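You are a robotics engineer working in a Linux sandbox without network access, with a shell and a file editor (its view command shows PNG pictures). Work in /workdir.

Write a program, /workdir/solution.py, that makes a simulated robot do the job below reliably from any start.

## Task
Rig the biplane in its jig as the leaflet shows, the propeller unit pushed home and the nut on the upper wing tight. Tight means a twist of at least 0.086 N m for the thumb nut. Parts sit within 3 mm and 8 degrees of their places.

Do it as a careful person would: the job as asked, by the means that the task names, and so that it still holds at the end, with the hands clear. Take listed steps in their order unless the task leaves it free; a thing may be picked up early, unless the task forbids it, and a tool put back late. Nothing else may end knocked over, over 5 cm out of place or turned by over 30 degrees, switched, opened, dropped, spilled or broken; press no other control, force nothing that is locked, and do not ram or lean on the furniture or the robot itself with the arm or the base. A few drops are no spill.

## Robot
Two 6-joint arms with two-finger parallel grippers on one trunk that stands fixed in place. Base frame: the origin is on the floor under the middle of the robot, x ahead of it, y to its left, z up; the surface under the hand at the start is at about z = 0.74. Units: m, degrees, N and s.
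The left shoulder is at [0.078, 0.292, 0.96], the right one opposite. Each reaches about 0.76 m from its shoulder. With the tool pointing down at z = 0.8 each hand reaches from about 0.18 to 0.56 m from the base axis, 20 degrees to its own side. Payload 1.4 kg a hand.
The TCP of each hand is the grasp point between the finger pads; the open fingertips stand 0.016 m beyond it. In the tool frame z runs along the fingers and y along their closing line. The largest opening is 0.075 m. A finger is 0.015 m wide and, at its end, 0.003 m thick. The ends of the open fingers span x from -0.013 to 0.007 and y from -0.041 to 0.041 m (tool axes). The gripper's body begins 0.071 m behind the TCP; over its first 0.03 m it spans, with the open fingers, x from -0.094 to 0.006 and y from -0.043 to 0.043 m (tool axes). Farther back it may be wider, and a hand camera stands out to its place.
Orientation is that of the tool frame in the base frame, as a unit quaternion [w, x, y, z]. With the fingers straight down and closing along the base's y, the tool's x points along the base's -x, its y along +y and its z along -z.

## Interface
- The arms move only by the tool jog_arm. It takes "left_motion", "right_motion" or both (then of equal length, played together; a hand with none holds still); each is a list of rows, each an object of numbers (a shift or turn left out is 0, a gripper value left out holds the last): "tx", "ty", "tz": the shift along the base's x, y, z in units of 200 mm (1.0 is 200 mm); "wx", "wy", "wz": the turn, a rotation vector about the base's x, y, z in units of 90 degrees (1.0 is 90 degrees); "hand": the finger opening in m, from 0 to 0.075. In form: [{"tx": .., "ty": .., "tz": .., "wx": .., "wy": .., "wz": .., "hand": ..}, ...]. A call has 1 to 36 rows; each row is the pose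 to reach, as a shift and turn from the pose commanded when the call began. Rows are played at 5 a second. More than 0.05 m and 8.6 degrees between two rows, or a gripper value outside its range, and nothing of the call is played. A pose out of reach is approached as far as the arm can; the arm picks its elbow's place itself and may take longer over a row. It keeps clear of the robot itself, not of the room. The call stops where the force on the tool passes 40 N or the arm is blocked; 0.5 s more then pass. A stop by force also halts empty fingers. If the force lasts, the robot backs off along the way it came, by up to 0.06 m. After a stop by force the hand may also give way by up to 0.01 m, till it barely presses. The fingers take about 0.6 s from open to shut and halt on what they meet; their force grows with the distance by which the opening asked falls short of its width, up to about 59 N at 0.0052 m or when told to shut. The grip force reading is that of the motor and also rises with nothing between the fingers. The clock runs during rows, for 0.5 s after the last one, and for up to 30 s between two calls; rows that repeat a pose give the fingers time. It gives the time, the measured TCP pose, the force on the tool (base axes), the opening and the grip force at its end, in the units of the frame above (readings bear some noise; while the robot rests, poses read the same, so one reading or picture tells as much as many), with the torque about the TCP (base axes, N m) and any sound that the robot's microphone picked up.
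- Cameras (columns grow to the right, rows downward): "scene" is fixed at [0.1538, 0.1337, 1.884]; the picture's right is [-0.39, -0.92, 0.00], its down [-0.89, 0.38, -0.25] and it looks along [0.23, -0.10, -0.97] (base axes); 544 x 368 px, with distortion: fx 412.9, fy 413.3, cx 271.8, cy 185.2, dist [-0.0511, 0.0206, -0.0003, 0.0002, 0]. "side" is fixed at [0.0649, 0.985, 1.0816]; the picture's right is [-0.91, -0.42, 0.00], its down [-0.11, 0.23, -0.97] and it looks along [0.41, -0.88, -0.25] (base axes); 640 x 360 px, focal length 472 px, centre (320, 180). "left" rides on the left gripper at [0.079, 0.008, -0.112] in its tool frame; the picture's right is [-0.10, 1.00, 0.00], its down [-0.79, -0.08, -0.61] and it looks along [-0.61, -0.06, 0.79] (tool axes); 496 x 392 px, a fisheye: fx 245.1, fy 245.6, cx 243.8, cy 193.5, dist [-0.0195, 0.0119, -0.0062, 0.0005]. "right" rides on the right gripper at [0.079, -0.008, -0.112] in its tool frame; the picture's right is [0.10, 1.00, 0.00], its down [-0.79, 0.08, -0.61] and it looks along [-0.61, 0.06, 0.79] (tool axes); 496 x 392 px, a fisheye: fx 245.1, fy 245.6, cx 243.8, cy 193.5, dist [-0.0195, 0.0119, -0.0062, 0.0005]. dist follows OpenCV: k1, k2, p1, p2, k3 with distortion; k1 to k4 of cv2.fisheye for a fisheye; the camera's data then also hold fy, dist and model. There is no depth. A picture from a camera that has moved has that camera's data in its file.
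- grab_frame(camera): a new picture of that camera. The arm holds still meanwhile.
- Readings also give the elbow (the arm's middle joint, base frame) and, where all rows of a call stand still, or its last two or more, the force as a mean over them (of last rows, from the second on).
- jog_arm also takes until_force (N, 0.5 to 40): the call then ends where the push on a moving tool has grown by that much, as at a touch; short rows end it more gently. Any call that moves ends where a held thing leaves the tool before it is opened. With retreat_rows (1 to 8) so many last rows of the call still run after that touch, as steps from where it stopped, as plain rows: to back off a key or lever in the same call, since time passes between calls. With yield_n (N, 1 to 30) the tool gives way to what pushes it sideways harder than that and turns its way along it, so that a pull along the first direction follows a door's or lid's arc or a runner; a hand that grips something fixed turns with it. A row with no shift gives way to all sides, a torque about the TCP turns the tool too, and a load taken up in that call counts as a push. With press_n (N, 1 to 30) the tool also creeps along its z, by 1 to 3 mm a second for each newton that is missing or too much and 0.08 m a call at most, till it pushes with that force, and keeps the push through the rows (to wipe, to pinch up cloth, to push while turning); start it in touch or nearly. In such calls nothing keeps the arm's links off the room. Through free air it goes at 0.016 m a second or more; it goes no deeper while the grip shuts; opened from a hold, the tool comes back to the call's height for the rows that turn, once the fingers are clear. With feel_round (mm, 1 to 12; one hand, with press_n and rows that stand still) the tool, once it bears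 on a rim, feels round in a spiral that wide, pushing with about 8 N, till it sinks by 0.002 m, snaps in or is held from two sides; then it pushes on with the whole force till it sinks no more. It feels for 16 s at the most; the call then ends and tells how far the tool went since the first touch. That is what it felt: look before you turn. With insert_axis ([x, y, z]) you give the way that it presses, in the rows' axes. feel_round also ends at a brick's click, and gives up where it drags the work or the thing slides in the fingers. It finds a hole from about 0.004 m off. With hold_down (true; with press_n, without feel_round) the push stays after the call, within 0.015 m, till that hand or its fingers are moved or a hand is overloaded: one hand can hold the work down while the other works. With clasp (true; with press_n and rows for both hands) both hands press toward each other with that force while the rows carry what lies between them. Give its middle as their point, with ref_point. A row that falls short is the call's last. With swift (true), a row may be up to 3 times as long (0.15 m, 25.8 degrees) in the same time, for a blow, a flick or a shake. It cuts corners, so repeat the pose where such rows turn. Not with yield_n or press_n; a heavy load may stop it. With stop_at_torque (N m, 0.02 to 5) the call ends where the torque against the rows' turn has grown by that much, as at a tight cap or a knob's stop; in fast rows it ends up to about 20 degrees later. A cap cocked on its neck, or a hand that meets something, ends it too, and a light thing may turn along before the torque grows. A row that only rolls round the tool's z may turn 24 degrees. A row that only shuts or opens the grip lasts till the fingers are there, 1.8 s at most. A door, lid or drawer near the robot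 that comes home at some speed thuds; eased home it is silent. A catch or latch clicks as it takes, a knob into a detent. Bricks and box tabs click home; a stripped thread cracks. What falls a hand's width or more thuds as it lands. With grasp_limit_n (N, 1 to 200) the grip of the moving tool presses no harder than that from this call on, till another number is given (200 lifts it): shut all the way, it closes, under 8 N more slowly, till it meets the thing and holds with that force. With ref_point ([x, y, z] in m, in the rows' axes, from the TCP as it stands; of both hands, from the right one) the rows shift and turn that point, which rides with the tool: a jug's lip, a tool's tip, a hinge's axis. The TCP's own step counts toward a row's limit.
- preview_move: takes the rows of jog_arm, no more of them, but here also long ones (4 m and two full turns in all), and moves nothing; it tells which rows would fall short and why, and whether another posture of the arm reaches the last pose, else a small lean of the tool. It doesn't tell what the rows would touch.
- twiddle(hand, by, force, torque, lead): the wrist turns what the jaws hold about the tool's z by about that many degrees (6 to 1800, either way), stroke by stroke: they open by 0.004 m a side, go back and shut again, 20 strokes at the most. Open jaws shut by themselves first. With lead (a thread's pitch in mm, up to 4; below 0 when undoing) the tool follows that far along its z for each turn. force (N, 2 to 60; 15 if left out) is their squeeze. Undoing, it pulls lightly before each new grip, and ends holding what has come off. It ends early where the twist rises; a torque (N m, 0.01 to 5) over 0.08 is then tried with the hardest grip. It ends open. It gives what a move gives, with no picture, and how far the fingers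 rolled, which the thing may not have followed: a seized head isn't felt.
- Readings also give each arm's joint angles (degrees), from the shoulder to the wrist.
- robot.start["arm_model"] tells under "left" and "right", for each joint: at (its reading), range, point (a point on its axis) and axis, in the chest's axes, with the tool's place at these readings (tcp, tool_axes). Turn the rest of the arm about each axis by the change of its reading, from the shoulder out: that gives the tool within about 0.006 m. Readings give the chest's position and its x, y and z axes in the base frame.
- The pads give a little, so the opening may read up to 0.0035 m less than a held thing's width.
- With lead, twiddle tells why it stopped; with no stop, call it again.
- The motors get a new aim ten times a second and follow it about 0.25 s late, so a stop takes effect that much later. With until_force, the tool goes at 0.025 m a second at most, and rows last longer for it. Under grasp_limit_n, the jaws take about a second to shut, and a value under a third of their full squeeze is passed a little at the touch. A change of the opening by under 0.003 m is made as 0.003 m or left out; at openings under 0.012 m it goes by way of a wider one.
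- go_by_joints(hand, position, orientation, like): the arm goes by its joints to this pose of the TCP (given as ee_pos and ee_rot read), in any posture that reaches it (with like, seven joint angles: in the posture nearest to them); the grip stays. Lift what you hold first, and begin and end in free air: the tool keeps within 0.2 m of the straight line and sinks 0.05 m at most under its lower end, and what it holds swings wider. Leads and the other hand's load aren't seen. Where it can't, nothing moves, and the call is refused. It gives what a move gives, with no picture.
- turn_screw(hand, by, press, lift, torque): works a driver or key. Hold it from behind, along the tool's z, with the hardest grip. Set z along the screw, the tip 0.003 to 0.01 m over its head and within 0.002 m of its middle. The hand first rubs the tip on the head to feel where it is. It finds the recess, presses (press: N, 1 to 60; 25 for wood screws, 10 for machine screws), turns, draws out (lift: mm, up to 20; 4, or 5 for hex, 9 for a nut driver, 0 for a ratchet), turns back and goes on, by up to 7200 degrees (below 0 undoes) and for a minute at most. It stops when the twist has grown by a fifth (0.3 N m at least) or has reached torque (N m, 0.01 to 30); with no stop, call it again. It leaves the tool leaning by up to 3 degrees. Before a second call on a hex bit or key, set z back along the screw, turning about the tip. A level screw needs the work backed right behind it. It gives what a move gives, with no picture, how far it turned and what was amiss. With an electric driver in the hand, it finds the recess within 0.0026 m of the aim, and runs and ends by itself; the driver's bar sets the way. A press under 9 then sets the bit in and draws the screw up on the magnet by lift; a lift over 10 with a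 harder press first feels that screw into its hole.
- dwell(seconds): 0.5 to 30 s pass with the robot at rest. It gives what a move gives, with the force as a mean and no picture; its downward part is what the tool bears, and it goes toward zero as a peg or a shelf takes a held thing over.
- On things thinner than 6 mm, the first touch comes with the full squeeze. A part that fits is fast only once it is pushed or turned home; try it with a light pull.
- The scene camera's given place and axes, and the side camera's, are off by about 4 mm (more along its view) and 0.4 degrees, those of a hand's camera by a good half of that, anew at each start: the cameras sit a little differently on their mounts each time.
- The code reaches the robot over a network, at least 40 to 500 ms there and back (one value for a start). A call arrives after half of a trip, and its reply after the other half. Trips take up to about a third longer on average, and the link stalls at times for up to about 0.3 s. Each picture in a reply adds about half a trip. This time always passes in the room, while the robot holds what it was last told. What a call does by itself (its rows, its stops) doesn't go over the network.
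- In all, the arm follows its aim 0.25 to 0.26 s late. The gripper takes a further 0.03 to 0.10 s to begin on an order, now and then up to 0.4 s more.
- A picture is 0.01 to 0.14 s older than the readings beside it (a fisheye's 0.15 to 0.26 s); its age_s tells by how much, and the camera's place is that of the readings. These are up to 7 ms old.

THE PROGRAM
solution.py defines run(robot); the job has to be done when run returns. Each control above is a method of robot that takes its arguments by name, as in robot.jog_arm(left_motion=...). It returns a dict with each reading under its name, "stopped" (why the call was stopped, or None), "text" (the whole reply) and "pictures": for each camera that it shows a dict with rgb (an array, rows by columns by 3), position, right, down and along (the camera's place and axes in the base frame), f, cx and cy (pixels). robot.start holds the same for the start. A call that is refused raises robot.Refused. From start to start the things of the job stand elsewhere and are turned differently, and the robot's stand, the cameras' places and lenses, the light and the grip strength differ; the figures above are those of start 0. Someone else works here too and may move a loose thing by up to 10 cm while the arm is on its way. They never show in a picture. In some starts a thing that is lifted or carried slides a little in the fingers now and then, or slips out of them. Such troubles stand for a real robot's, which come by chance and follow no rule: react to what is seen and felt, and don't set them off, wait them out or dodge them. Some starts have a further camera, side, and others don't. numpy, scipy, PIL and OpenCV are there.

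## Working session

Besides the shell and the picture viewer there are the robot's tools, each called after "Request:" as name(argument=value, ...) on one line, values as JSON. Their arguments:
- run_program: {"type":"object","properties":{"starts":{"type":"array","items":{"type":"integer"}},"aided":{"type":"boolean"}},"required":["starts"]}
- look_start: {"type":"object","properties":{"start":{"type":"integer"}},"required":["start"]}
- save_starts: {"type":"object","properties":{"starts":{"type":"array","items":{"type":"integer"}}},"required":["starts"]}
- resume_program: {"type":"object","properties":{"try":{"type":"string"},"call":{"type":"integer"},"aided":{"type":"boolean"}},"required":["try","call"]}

Start 0 reads:
clock: 0.0
left_ee_pos: [0.279, 0.1903, 1.0224]
left_ee_rot: [0.009, 0.006, 1.0, 0.007]
left_wrist_force: [-0.8, 0.4, -0.9]
left_torque: [0.02, 0.0, 0.0]
left_gripper_width: 0.075
left_finger_force: 0.1
left_joint angles: [23.4, 2.9, 0.0, 91.7, 84.7, 91.1, 22.7]
left_elbow: [0.091, 0.287, 1.2239]
right_ee_pos: [0.285, -0.4213, 0.977]
right_ee_rot: [-0.016, 0.009, 1.0, -0.002]
right_wrist_force: [0.2, 0.1, 0.3]
right_torque: [0.02, -0.01, -0.01]
right_gripper_width: 0.075
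right_finger_force: 0.0
right_joint angles: [-23.8, 6.5, 0.0, 98.7, 76.3, 91.0, -22.9]
right_elbow: [0.106, -0.32, 1.2218]
chest position: [-0.0, 0.0001, 0.9599]
chest axes: [[1.0, 0.0, 0.0], [0.0, 1.0, 0.0], [0.0, 0.0, 1.0]]
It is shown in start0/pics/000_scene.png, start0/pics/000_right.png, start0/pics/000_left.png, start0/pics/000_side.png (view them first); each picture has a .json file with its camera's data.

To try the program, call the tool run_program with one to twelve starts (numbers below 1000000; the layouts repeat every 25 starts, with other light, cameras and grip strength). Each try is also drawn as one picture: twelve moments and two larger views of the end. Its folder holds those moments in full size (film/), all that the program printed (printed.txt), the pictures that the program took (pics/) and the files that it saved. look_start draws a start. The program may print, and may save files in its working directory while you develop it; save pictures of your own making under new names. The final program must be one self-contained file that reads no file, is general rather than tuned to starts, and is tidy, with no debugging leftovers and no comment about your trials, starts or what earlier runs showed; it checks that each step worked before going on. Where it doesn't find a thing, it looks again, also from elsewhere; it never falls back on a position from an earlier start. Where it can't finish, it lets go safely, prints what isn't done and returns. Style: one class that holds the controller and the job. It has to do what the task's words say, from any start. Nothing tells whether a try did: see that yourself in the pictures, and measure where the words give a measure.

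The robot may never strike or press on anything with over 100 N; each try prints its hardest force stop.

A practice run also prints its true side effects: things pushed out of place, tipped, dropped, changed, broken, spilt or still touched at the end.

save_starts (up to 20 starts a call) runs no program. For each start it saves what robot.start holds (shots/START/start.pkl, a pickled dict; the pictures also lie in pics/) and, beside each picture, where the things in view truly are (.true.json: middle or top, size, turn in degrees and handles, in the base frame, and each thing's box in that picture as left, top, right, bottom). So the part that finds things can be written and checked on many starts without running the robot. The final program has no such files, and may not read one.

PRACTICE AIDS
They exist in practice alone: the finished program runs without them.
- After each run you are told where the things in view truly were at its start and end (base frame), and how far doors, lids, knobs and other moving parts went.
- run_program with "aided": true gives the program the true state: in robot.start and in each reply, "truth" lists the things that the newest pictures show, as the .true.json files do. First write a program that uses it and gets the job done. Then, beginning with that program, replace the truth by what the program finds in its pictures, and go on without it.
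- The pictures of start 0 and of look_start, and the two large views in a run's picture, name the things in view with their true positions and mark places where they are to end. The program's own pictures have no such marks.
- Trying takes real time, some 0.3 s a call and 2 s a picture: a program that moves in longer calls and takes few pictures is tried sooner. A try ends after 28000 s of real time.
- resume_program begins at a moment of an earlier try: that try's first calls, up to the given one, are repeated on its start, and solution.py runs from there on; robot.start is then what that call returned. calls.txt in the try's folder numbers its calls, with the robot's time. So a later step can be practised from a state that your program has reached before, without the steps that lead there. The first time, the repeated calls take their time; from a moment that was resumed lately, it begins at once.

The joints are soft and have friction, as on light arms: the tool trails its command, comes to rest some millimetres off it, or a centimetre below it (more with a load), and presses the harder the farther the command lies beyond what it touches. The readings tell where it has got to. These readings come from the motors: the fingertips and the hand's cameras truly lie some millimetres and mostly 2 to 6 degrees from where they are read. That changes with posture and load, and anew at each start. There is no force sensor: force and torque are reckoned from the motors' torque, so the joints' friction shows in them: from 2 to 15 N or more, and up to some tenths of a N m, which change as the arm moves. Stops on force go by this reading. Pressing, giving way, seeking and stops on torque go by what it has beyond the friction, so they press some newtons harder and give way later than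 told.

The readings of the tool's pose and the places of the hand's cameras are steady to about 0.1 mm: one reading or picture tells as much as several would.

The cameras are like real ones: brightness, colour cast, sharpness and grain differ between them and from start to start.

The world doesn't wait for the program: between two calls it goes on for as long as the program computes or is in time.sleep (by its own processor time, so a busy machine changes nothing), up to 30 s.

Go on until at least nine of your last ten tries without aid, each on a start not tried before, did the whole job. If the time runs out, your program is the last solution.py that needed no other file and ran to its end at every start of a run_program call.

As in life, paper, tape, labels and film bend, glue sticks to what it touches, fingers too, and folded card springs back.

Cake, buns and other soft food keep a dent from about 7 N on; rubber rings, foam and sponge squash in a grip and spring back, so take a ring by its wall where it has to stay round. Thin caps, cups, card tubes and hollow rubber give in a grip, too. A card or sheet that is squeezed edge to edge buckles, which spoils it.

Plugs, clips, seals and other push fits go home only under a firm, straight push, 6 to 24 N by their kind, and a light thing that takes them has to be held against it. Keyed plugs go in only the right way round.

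```bash
cd /workdir; ls -laR . | head -50; nproc; free -g; python3 -c "import cv2, scipy, numpy; print(cv2.__version__, scipy.__version__, numpy.__version__)"; for f in start0/pics/*.json; do echo $f; cat $f; echo; done
```

```text
.:
total 16
drwxr-xr-x  4 agent agent 4096 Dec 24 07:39 .
drwxr-xr-x 22 root  root  4096 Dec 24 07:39 ..
drwxr-xr-x  2 agent agent 4096 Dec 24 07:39 pics
drwxr-xr-x  3 agent agent 4096 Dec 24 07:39 start0

./pics:
total 8
drwxr-xr-x 2 agent agent 4096 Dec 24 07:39 .
drwxr-xr-x 4 agent agent 4096 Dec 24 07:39 ..

./start0:
total 12
drwxr-xr-x 3 agent agent 4096 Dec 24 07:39 .
drwxr-xr-x 4 agent agent 4096 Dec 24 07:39 ..
drwxr-xr-x 2 agent agent 4096 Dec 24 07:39 pics

./start0/pics:
total 1216
drwxr-xr-x 2 agent agent   4096 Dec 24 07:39 .
drwxr-xr-x 3 agent agent   4096 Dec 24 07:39 ..
-rw-r--r-- 1 agent agent    273 Jan  1  1970 000_left.json
-rw-r--r-- 1 agent agent 269969 Jan  1  1970 000_left.png
-rw-r--r-- 1 agent agent    277 Jan  1  1970 000_right.json
-rw-r--r-- 1 agent agent 271737 Jan  1  1970 000_right.png
-rw-r--r-- 1 agent agent    277 Jan  1  1970 000_scene.json
-rw-r--r-- 1 agent agent 333426 Jan  1  1970 000_scene.png
-rw-r--r-- 1 agent agent    196 Jan  1  1970 000_side.json
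-rw-r--r-- 1 agent agent 339266 Jan  1  1970 000_side.png
2
               total        used        free      shared  buff/cache   available
Mem:               3           0           3           0           0           3
Swap:              0           0           0
4.12.0 1.16.1 2.3.5
start0/pics/000_left.json
{"position": [0.1976, 0.1974, 1.1337], "right": [0.1098, 0.9938, 0.0148], "down": [0.7763, -0.095, 0.6232], "along": [0.6208, -0.057, -0.782], "f": 245.1, "cx": 243.8, "cy": 193.5, "fy": 245.6, "dist": [-0.0195, 0.0119, -0.0062, 0.0005], "model": "fisheye", "age_s": 0.225}
start0/pics/000_right.json
{"position": [0.2083, -0.4271, 1.0922], "right": [-0.0805, 0.9967, -0.0022], "down": [0.8086, 0.0666, 0.5846], "along": [0.5828, 0.0453, -0.8113], "f": 245.1, "cx": 243.8, "cy": 193.5, "fy": 245.6, "dist": [-0.0195, 0.0119, -0.0062, 0.0005], "model": "fisheye", "age_s": 0.207}
start0/pics/000_scene.json
{"position": [0.1538, 0.1337, 1.884], "right": [-0.3944, -0.9189, 0.0], "down": [-0.8899, 0.3819, -0.2496], "along": [0.2294, -0.0984, -0.9683], "f": 412.9, "cx": 271.8, "cy": 185.2, "fy": 413.3, "dist": [-0.0511, 0.0206, -0.0003, 0.0002, 0], "model": "radial", "age_s": 0.043}
start0/pics/000_side.json
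{"position": [0.0649, 0.985, 1.0816], "right": [-0.906, -0.4232, 0.0], "down": [-0.1067, 0.2284, -0.9677], "along": [0.4095, -0.8768, -0.2521], "f": 472.2, "cx": 320.0, "cy": 180.0, "age_s": 0.05}
```

View /workdir/start0/pics/000_scene.png

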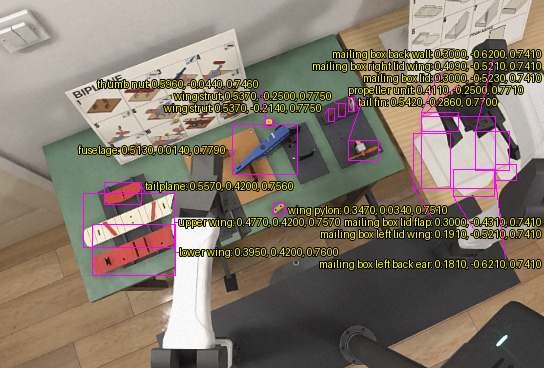

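View /workdir/start0/pics/000_right.png

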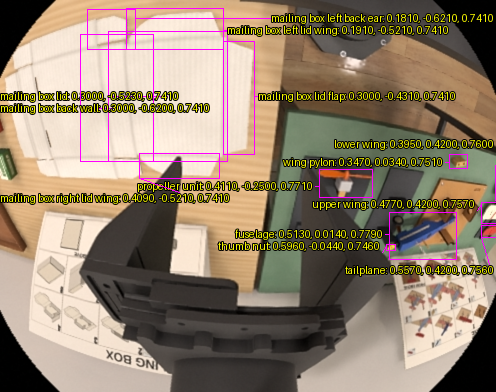

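View /workdir/start0/pics/000_left.png

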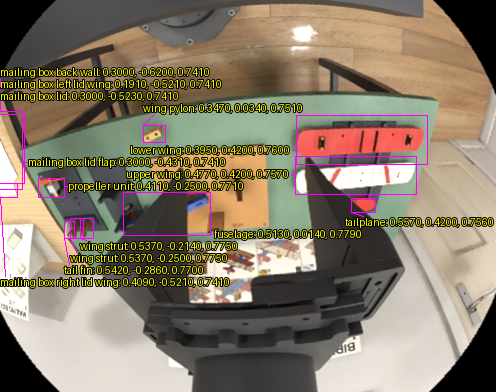

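View /workdir/start0/pics/000_side.png

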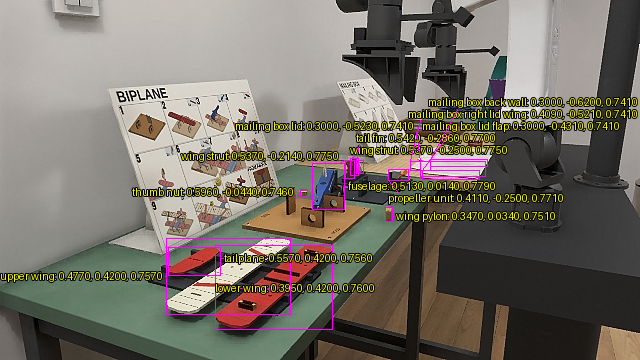

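Request:
save_starts(starts=[0,1,2,3,4,5,6,7,8,9,10,11,12,13,14,15,16,17,18,19])

```text
shots/0: start.pkl, pics/000_scene.true.json, pics/000_right.true.json, pics/000_left.true.json, pics/000_side.true.json
shots/1: start.pkl, pics/000_scene.true.json, pics/000_right.true.json, pics/000_left.true.json, pics/000_side.true.json
shots/2: start.pkl, pics/000_scene.true.json, pics/000_right.true.json, pics/000_left.true.json, pics/000_side.true.json
shots/3: start.pkl, pics/000_scene.true.json, pics/000_right.true.json, pics/000_left.true.json, pics/000_side.true.json
shots/4: start.pkl, pics/000_scene.true.json, pics/000_right.true.json, pics/000_left.true.json, pics/000_side.true.json
shots/5: start.pkl, pics/000_scene.true.json, pics/000_right.true.json, pics/000_left.true.json, pics/000_side.true.json
shots/6: start.pkl, pics/000_scene.true.json, pics/000_right.true.json, pics/000_left.true.json, pics/000_side.true.json
shots/7: start.pkl, pics/000_scene.true.json, pics/000_right.true.json, pics/000_left.true.json, pics/000_side.true.json
shots/8: start.pkl, pics/000_scene.true.json, pics/000_right.true.json, pics/000_left.true.json, pics/000_side.true.json
shots/9: start.pkl, pics/000_scene.true.json, pics/000_right.true.json, pics/000_left.true.json, pics/000_side.true.json
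shots/10: start.pkl, pics/000_scene.true.json, pics/000_right.true.json, pics/000_left.true.json, pics/000_side.true.json
shots/11: start.pkl, pics/000_scene.true.json, pics/000_right.true.json, pics/000_left.true.json, pics/000_side.true.json
shots/12: start.pkl, pics/000_scene.true.json, pics/000_right.true.json, pics/000_left.true.json, pics/000_side.true.json
shots/13: start.pkl, pics/000_scene.true.json, pics/000_right.true.json, pics/000_left.true.json, pics/000_side.true.json
shots/14: start.pkl, pics/000_scene.true.json, pics/000_right.true.json, pics/000_left.true.json, pics/000_side.true.json
shots/15: start.pkl, pics/000_scene.true.json, pics/000_right.true.json, pics/000_left.true.json, pics/000_side.true.json
shots/16: start.pkl, pics/000_scene.true.json, pics/000_right.true.json, pics/000_left.true.json, pics/000_side.true.json
shots/17: start.pkl, pics/000_scene.true.json, pics/000_right.true.json, pics/000_left.true.json, pics/000_side.true.json
shots/18: start.pkl, pics/000_scene.true.json, pics/000_right.true.json, pics/000_left.true.json, pics/000_side.true.json
shots/19: start.pkl, pics/000_scene.true.json, pics/000_right.true.json, pics/000_left.true.json, pics/000_side.true.json
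```

Request:
look_start(start=1)

```text
clock: 0.0
left_ee_pos: [0.3162, 0.1059, 0.9814]
left_ee_rot: [0.004, 0.007, 1.0, -0.01]
left_wrist_force: [-0.3, 0.2, -0.8]
left_torque: [0.01, -0.01, -0.02]
left_gripper_width: 0.0751
left_finger_force: 0.0
left_joint angles: [32.7, 18.0, 0.0, 83.3, 77.7, 89.3, 31.8]
left_elbow: [0.146, 0.245, 1.211]
right_ee_pos: [0.3007, -0.1394, 0.9813]
right_ee_rot: [0.002, -0.009, 1.0, 0.013]
right_wrist_force: [0.2, 0.2, -0.9]
right_torque: [0.02, -0.03, 0.05]
right_gripper_width: 0.0751
right_finger_force: 0.1
right_joint angles: [28.9, 11.2, 0.0, 91.9, 76.0, 88.8, 28.0]
right_elbow: [0.122, -0.2659, 1.2189]
chest position: [0.0, -0.0001, 0.9601]
chest axes: [[1.0, 0.0004, 0.0], [-0.0004, 1.0, 0.0], [0.0, 0.0, 1.0]]
pictures: runs/002_start1/pics/000_scene.png, runs/002_start1/pics/000_right.png, runs/002_start1/pics/000_left.png, runs/002_start1/pics/000_side.png
```

```bash
cd /workdir; ls -R runs | head; ls shots/0 shots/0/pics; cat shots/0/pics/000_scene.true.json; echo; python3 -c "
import pickle
s=pickle.load(open('shots/0/start.pkl','rb'))
for k,v in s.items():
    if k=='pictures':
        for c,p in v.items(): print(c,{a:(b.shape if a=='rgb' else b) for a,b in p.items()})
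    else: print(k,':',v)
"
```

```text
runs:
002_start1

runs/002_start1:
pics

runs/002_start1/pics:
000_left.json
000_left.png
000_right.json
shots/0:
pics
start.pkl

shots/0/pics:
000_left.json
000_left.png
000_left.true.json
000_right.json
000_right.png
000_right.true.json
000_scene.json
000_scene.png
000_scene.true.json
000_side.json
000_side.png
000_side.true.json
{"time_s": 0.0, "things": [{"name": "lower wing", "centre": [0.395, 0.42, 0.76], "size": [0.28, 0.052, 0.011], "yaw": -90.0, "tilt": 0, "foot_top_z": [0.755, 0.766], "box": [92, 224, 175, 275]}, {"name": "upper wing", "centre": [0.477, 0.42, 0.757], "size": [0.28, 0.052, 0.004], "yaw": -90.0, "tilt": 0, "foot_top_z": [0.755, 0.759], "box": [83, 193, 174, 247]}, {"name": "tailplane", "centre": [0.557, 0.42, 0.756], "size": [0.108, 0.038, 0.003], "yaw": -90.0, "tilt": 0, "foot_top_z": [0.755, 0.758], "box": [104, 182, 141, 204]}, {"name": "fuselage", "centre": [0.513, 0.014, 0.779], "size": [0.07, 0.193, 0.101], "yaw": 15.0, "tilt": 10, "foot_top_z": [0.711, 0.847], "box": [232, 124, 297, 174]}, {"name": "wing strut", "centre": [0.537, -0.214, 0.775], "size": [0.003, 0.023, 0.06], "yaw": -90.0, "tilt": 0, "foot_top_z": [0.745, 0.805], "box": [328, 108, 334, 121]}, {"name": "wing strut", "centre": [0.537, -0.25, 0.775], "size": [0.003, 0.023, 0.06], "yaw": -90.0, "tilt": 0, "foot_top_z": [0.745, 0.805], "box": [338, 103, 345, 116]}, {"name": "wing pylon", "centre": [0.347, 0.034, 0.751], "size": [0.012, 0.034, 0.022], "yaw": -166.0, "tilt": 0, "foot_top_z": [0.74, 0.762], "box": [273, 203, 284, 214]}, {"name": "tail fin", "centre": [0.542, -0.286, 0.77], "size": [0.003, 0.035, 0.051], "yaw": -90.0, "tilt": 2, "foot_top_z": [0.744, 0.796], "box": [348, 97, 354, 111]}, {"name": "propeller unit", "centre": [0.411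, -0.25, 0.771], "size": [0.096, 0.048, 0.022], "yaw": -90.0, "tilt": 0, "foot_top_z": [0.76, 0.782], "box": [348, 140, 378, 160]}, {"name": "thumb nut", "centre": [0.596, -0.044, 0.746], "size": [0.02, 0.02, 0.013], "yaw": 96.0, "tilt": 0, "foot_top_z": [0.74, 0.753], "box": [265, 118, 272, 126]}, {"name": "mailing box lid flap", "centre": [0.3, -0.431, 0.741], "handles": [[0.3, -0.421, 0.741]], "moves": "turns", "axis": [1.0, 0.0, 0.0], "pivot": [0.3, -0.45, 0.741], "now": 0.0, "shut_open": [90.0, 0.0], "box": [413, 133, 450, 188]}, {"name": "mailing box lid", "centre": [0.3, -0.523, 0.741], "moves": "turns", "axis": [1.0, 0.0, 0.0], "pivot": [0.3, -0.598, 0.741], "now": 0.0, "shut_open": [90.0, 0.0], "box": [421, 116, 495, 188]}, {"name": "mailing box left lid wing", "centre": [0.191, -0.521, 0.741], "handles": [[0.179, -0.51, 0.741]], "moves": "turns", "axis": [0.0, 1.0, 0.0], "pivot": [0.208, -0.523, 0.741], "now": 0.0, "shut_open": [90.0, 0.0], "box": [453, 169, 494, 196]}, {"name": "mailing box right lid wing", "centre": [0.409, -0.521, 0.741], "handles": [[0.421, -0.51, 0.741]], "moves": "turns", "axis": [0.0, -1.0, 0.0], "pivot": [0.392, -0.523, 0.741], "now": 0.0, "shut_open": [90.0, 0.0], "box": [421, 112, 458, 131]}, {"name": "mailing box back wall", "centre": [0.3, -0.62, 0.741], "moves": "turns", "axis": [1.0, 0.0, 0.0], "pivot": [0.3, -0.643, 0.741], "now": -0.0, "shut_open": [90.0, 0.0], "box": [475, 131, 509, 170]}, {"name": "mailing box left back ear", "centre": [0.181, -0.621, 0.741], "handles": [[0.19, -0.601, 0.741]], "moves": "turns", "axis": [1.0, 0.0, 0.0], "pivot": [0.18, -0.646, 0.741], "now": 0.0, "shut_open": [90.0, 0.0], "box": [495, 164, 516, 180]}]}
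stopped : None
text : clock: 0.0
left_ee_pos: [0.279, 0.1903, 1.0224]
left_ee_rot: [0.009, 0.006, 1.0, 0.007]
left_wrist_force: [-0.8, 0.4, -0.9]
left_torque: [0.02, 0.0, 0.0]
left_gripper_width: 0.075
left_finger_force: 0.1
left_joint angles: [23.4, 2.9, 0.0, 91.7, 84.7, 91.1, 22.7]
left_elbow: [0.091, 0.287, 1.2239]
right_ee_pos: [0.285, -0.4213, 0.977]
right_ee_rot: [-0.016, 0.009, 1.0, -0.002]
right_wrist_force: [0.2, 0.1, 0.3]
right_torque: [0.02, -0.01, -0.01]
right_gripper_width: 0.075
right_finger_force: 0.0
right_joint angles: [-23.8, 6.5, 0.0, 98.7, 76.3, 91.0, -22.9]
right_elbow: [0.106, -0.32, 1.2218]
chest position: [-0.0, 0.0001, 0.9599]
chest axes: [[1.0, 0.0, 0.0], [0.0, 1.0, 0.0], [0.0, 0.0, 1.0]]
clock : 0.0
left_ee_pos : [0.279, 0.1903, 1.0224]
left_ee_rot : [0.009, 0.006, 1.0, 0.007]
left_wrist_force : [-0.8, 0.4, -0.9]
left_torque : [0.02, 0.0, 0.0]
left_gripper_width : 0.075
left_finger_force : 0.1
left_joint angles : [23.4, 2.9, 0.0, 91.7, 84.7, 91.1, 22.7]
left_elbow : [0.091, 0.287, 1.2239]
right_ee_pos : [0.285, -0.4213, 0.977]
right_ee_rot : [-0.016, 0.009, 1.0, -0.002]
right_wrist_force : [0.2, 0.1, 0.3]
right_torque : [0.02, -0.01, -0.01]
right_gripper_width : 0.075
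right_finger_force : 0.0
right_joint angles : [-23.8, 6.5, 0.0, 98.7, 76.3, 91.0, -22.9]
right_elbow : [0.106, -0.32, 1.2218]
chest position : [-0.0, 0.0001, 0.9599]
chest axes : [[1.0, 0.0, 0.0], [0.0, 1.0, 0.0], [0.0, 0.0, 1.0]]
scene {'position': array([0.1538, 0.1337, 1.884 ]), 'right': array([-0.3944, -0.9189,  0.    ]), 'down': array([-0.8899,  0.3819, -0.2496]), 'along': array([ 0.2294, -0.0984, -0.9683]), 'f': 412.9, 'cx': 271.8, 'cy': 185.2, 'fy': 413.3, 'dist': array([-0.0511,  0.0206, -0.0003,  0.0002,  0.    ]), 'model': 'radial', 'age_s': 0.043, 'rgb': (368, 544, 3)}
right {'position': array([ 0.2083, -0.4271,  1.0922]), 'right': array([-0.0805,  0.9967, -0.0022]), 'down': array([0.8086, 0.0666, 0.5846]), 'along': array([ 0.5828,  0.0453, -0.8113]), 'f': 245.1, 'cx': 243.8, 'cy': 193.5, 'fy': 245.6, 'dist': array([-0.0195,  0.0119, -0.0062,  0.0005]), 'model': 'fisheye', 'age_s': 0.207, 'rgb': (392, 496, 3)}
left {'position': array([0.1976, 0.1974, 1.1337]), 'right': array([0.1098, 0.9938, 0.0148]), 'down': array([ 0.7763, -0.095 ,  0.6232]), 'along': array([ 0.6208, -0.057 , -0.782 ]), 'f': 245.1, 'cx': 243.8, 'cy': 193.5, 'fy': 245.6, 'dist': array([-0.0195,  0.0119, -0.0062,  0.0005]), 'model': 'fisheye', 'age_s': 0.225, 'rgb': (392, 496, 3)}
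side {'position': array([0.0649, 0.985 , 1.0816]), 'right': array([-0.906 , -0.4232,  0.    ]), 'down': array([-0.1067,  0.2284, -0.9677]), 'along': array([ 0.4095, -0.8768, -0.2521]), 'f': 472.2, 'cx': 320.0, 'cy': 180.0, 'age_s': 0.05, 'rgb': (360, 640, 3)}
arm_model : {'left': {'at': [23.38, 2.95, 0.0, 91.73, 84.7, 91.09, 22.65], 'range': [[-148.0, 173.0], [-88.0, 118.0], [0.0, 0.0], [2.0, 175.0], [-88.0, 88.0], [2.0, 178.0], [-118.0, 118.0]], 'point': [[0.06, 0.3, -0.0409], [0.0783, 0.292, 0.0], [0.0783, 0.292, 0.0], [0.0908, 0.2867, 0.2637], [0.3195, 0.1878, 0.3035], [0.3564, 0.1719, 0.2299], [0.3208, 0.188, 0.1942]], 'axis': [[0.0, 0.0, -1.0], [0.3968, 0.9179, 0.0], [0.0, 0.0, 0.0], [0.3968, 0.9179, 0.0], [0.3968, 0.9179, 0.0], [0.9179, -0.3968, 0.0108], [-0.0174, -0.0131, 0.9998]], 'slides': [False, False, False, False, False, False, False], 'tcp': [0.2791, 0.1903, 0.0624], 'tool_axes': [[-0.9998, 0.0127, -0.0173], [0.0124, 0.9998, 0.0134], [0.0174, 0.0131, -0.9998]]}, 'right': {'at': [-23.84, 6.51, 0.0, 98.74, 76.33, 91.0, -22.86], 'range': [[-148.0, 173.0], [-88.0, 118.0], [0.0, 0.0], [2.0, 175.0], [-88.0, 88.0], [2.0, 178.0], [-118.0, 118.0]], 'point': [[0.06, -0.3, -0.0409], [0.0783, -0.3081, 0.0], [0.0783, -0.3081, 0.0], [0.1057, -0.3202, 0.2623], [0.3363, -0.4221, 0.2558], [0.3706, -0.4372, 0.1807], [0.3333, -0.4214, 0.1465]], 'axis': [[0.0, 0.0, 1.0], [0.4041, 0.9147, 0.0], [0.0, 0.0, 0.0], [0.4041, 0.9147, 0.0], [0.4041, 0.9147, 0.0], [-0.9144, 0.404, 0.0275], [-0.0322, -0.0048, -0.9995]], 'slides': [False, False, False, False, False, False, False], 'tcp': [0.2851, -0.4213, 0.017], 'tool_axes': [[-0.9993, 0.0169, 0.0321], [0.0168, 0.9998, -0.0054], [-0.0322, -0.0048, -0.9995]]}}
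```

View /workdir/runs/002_start1/pics/000_scene.png

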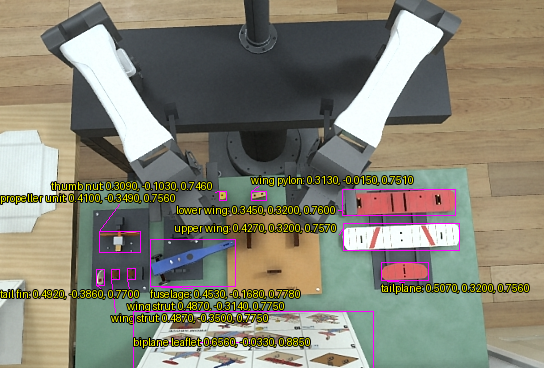

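```bash
cd /workdir; mkdir -p v tools; cat > tools/crop.py <<'E'
import sys, cv2
# crop.py src out scale [x0 y0 x1 y1] [rot]
a=sys.argv
im=cv2.imread(a[1]); s=float(a[3])
if len(a)>7:
    x0,y0,x1,y1=map(int,a[4:8]); im=im[y0:y1,x0:x1]
im=cv2.resize(im,None,fx=s,fy=s,interpolation=cv2.INTER_CUBIC)
if a[-1]=='rot': im=im[::-1,::-1]
cv2.imwrite(a[2],im)
E
python3 tools/crop.py shots/0/pics/000_side.png v/a.png 3.5 90 70 440 340
python3 - <<'E'
import cv2, numpy as np
ims=[cv2.imread(f'/workdir/shots/{i}/pics/000_scene.png') for i in range(20)]
print([i.shape for i in ims])
for k in range(0,20,9):
    sub=ims[k:k+9]
    while len(sub)<9: sub.append(np.zeros_like(ims[0]))
    sub=[cv2.resize(s,(544,368)) for s in sub]
    cv2.imwrite(f'/workdir/v/m{k}.png',np.vstack([np.hstack(sub[r*3:r*3+3]) for r in range(3)]))
E
```

```text
[(368, 544, 3), (368, 544, 3), (368, 544, 3), (368, 544, 3), (368, 544, 3), (368, 544, 3), (368, 544, 3), (368, 544, 3), (368, 544, 3), (368, 544, 3), (368, 544, 3), (368, 544, 3), (368, 544, 3), (368, 544, 3), (368, 544, 3), (368, 544, 3), (368, 544, 3), (368, 544, 3), (368, 544, 3), (368, 544, 3)]
```

View /workdir/v/a.png

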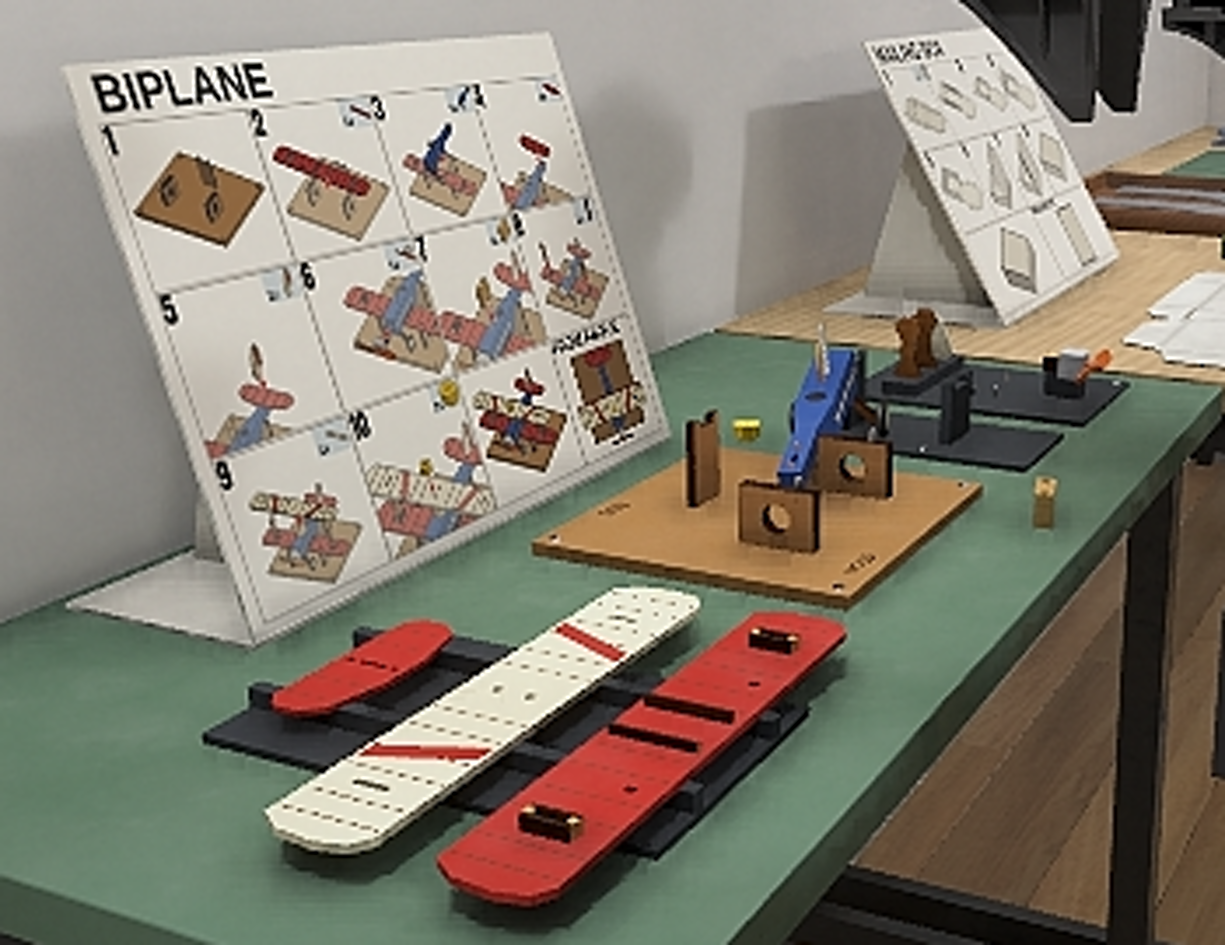

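View /workdir/v/m0.png

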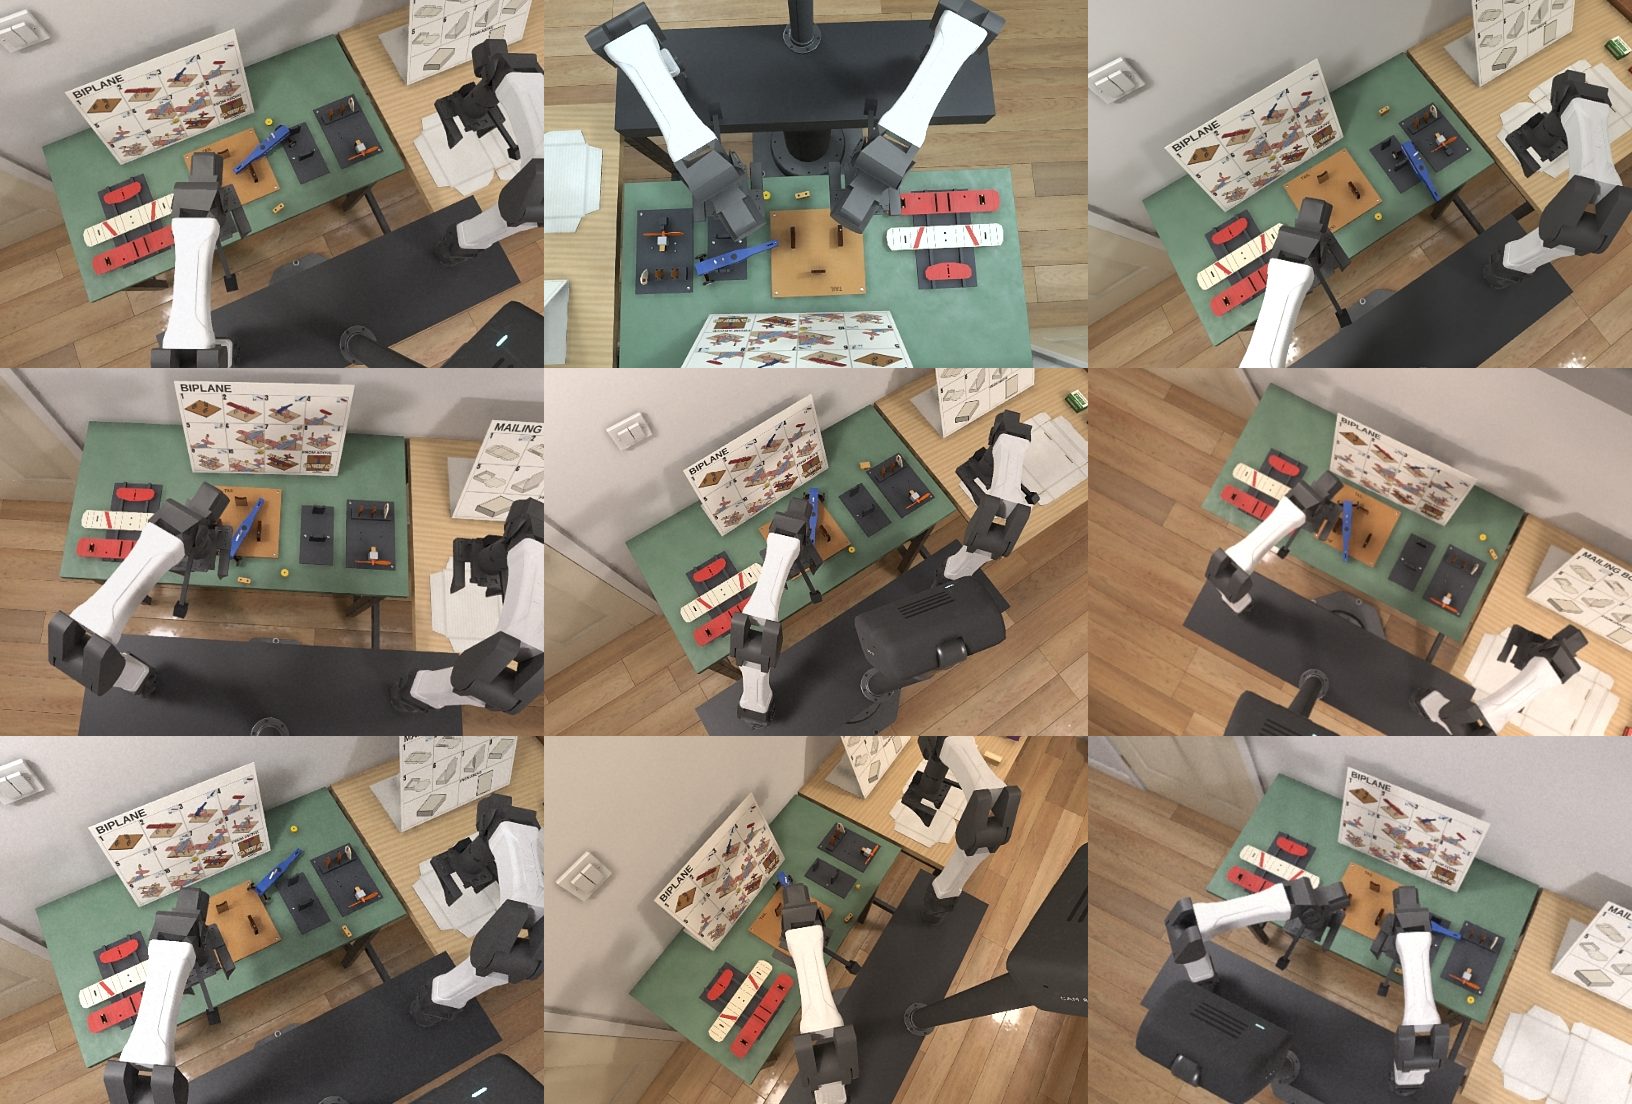

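Request:
save_starts(starts=[20,21,22,23,24,25,26,27,50,51])

```text
shots/20: start.pkl, pics/000_scene.true.json, pics/000_right.true.json, pics/000_left.true.json, pics/000_side.true.json
shots/21: start.pkl, pics/000_scene.true.json, pics/000_right.true.json, pics/000_left.true.json, pics/000_side.true.json
shots/22: start.pkl, pics/000_scene.true.json, pics/000_right.true.json, pics/000_left.true.json, pics/000_side.true.json
shots/23: start.pkl, pics/000_scene.true.json, pics/000_right.true.json, pics/000_left.true.json, pics/000_side.true.json
shots/24: start.pkl, pics/000_scene.true.json, pics/000_right.true.json, pics/000_left.true.json, pics/000_side.true.json
shots/25: start.pkl, pics/000_scene.true.json, pics/000_right.true.json, pics/000_left.true.json, pics/000_side.true.json
shots/26: start.pkl, pics/000_scene.true.json, pics/000_right.true.json, pics/000_left.true.json, pics/000_side.true.json
shots/27: start.pkl, pics/000_scene.true.json, pics/000_right.true.json, pics/000_left.true.json, pics/000_side.true.json
shots/50: start.pkl, pics/000_scene.true.json, pics/000_right.true.json, pics/000_left.true.json, pics/000_side.true.json
shots/51: start.pkl, pics/000_scene.true.json, pics/000_right.true.json, pics/000_left.true.json, pics/000_side.true.json
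```

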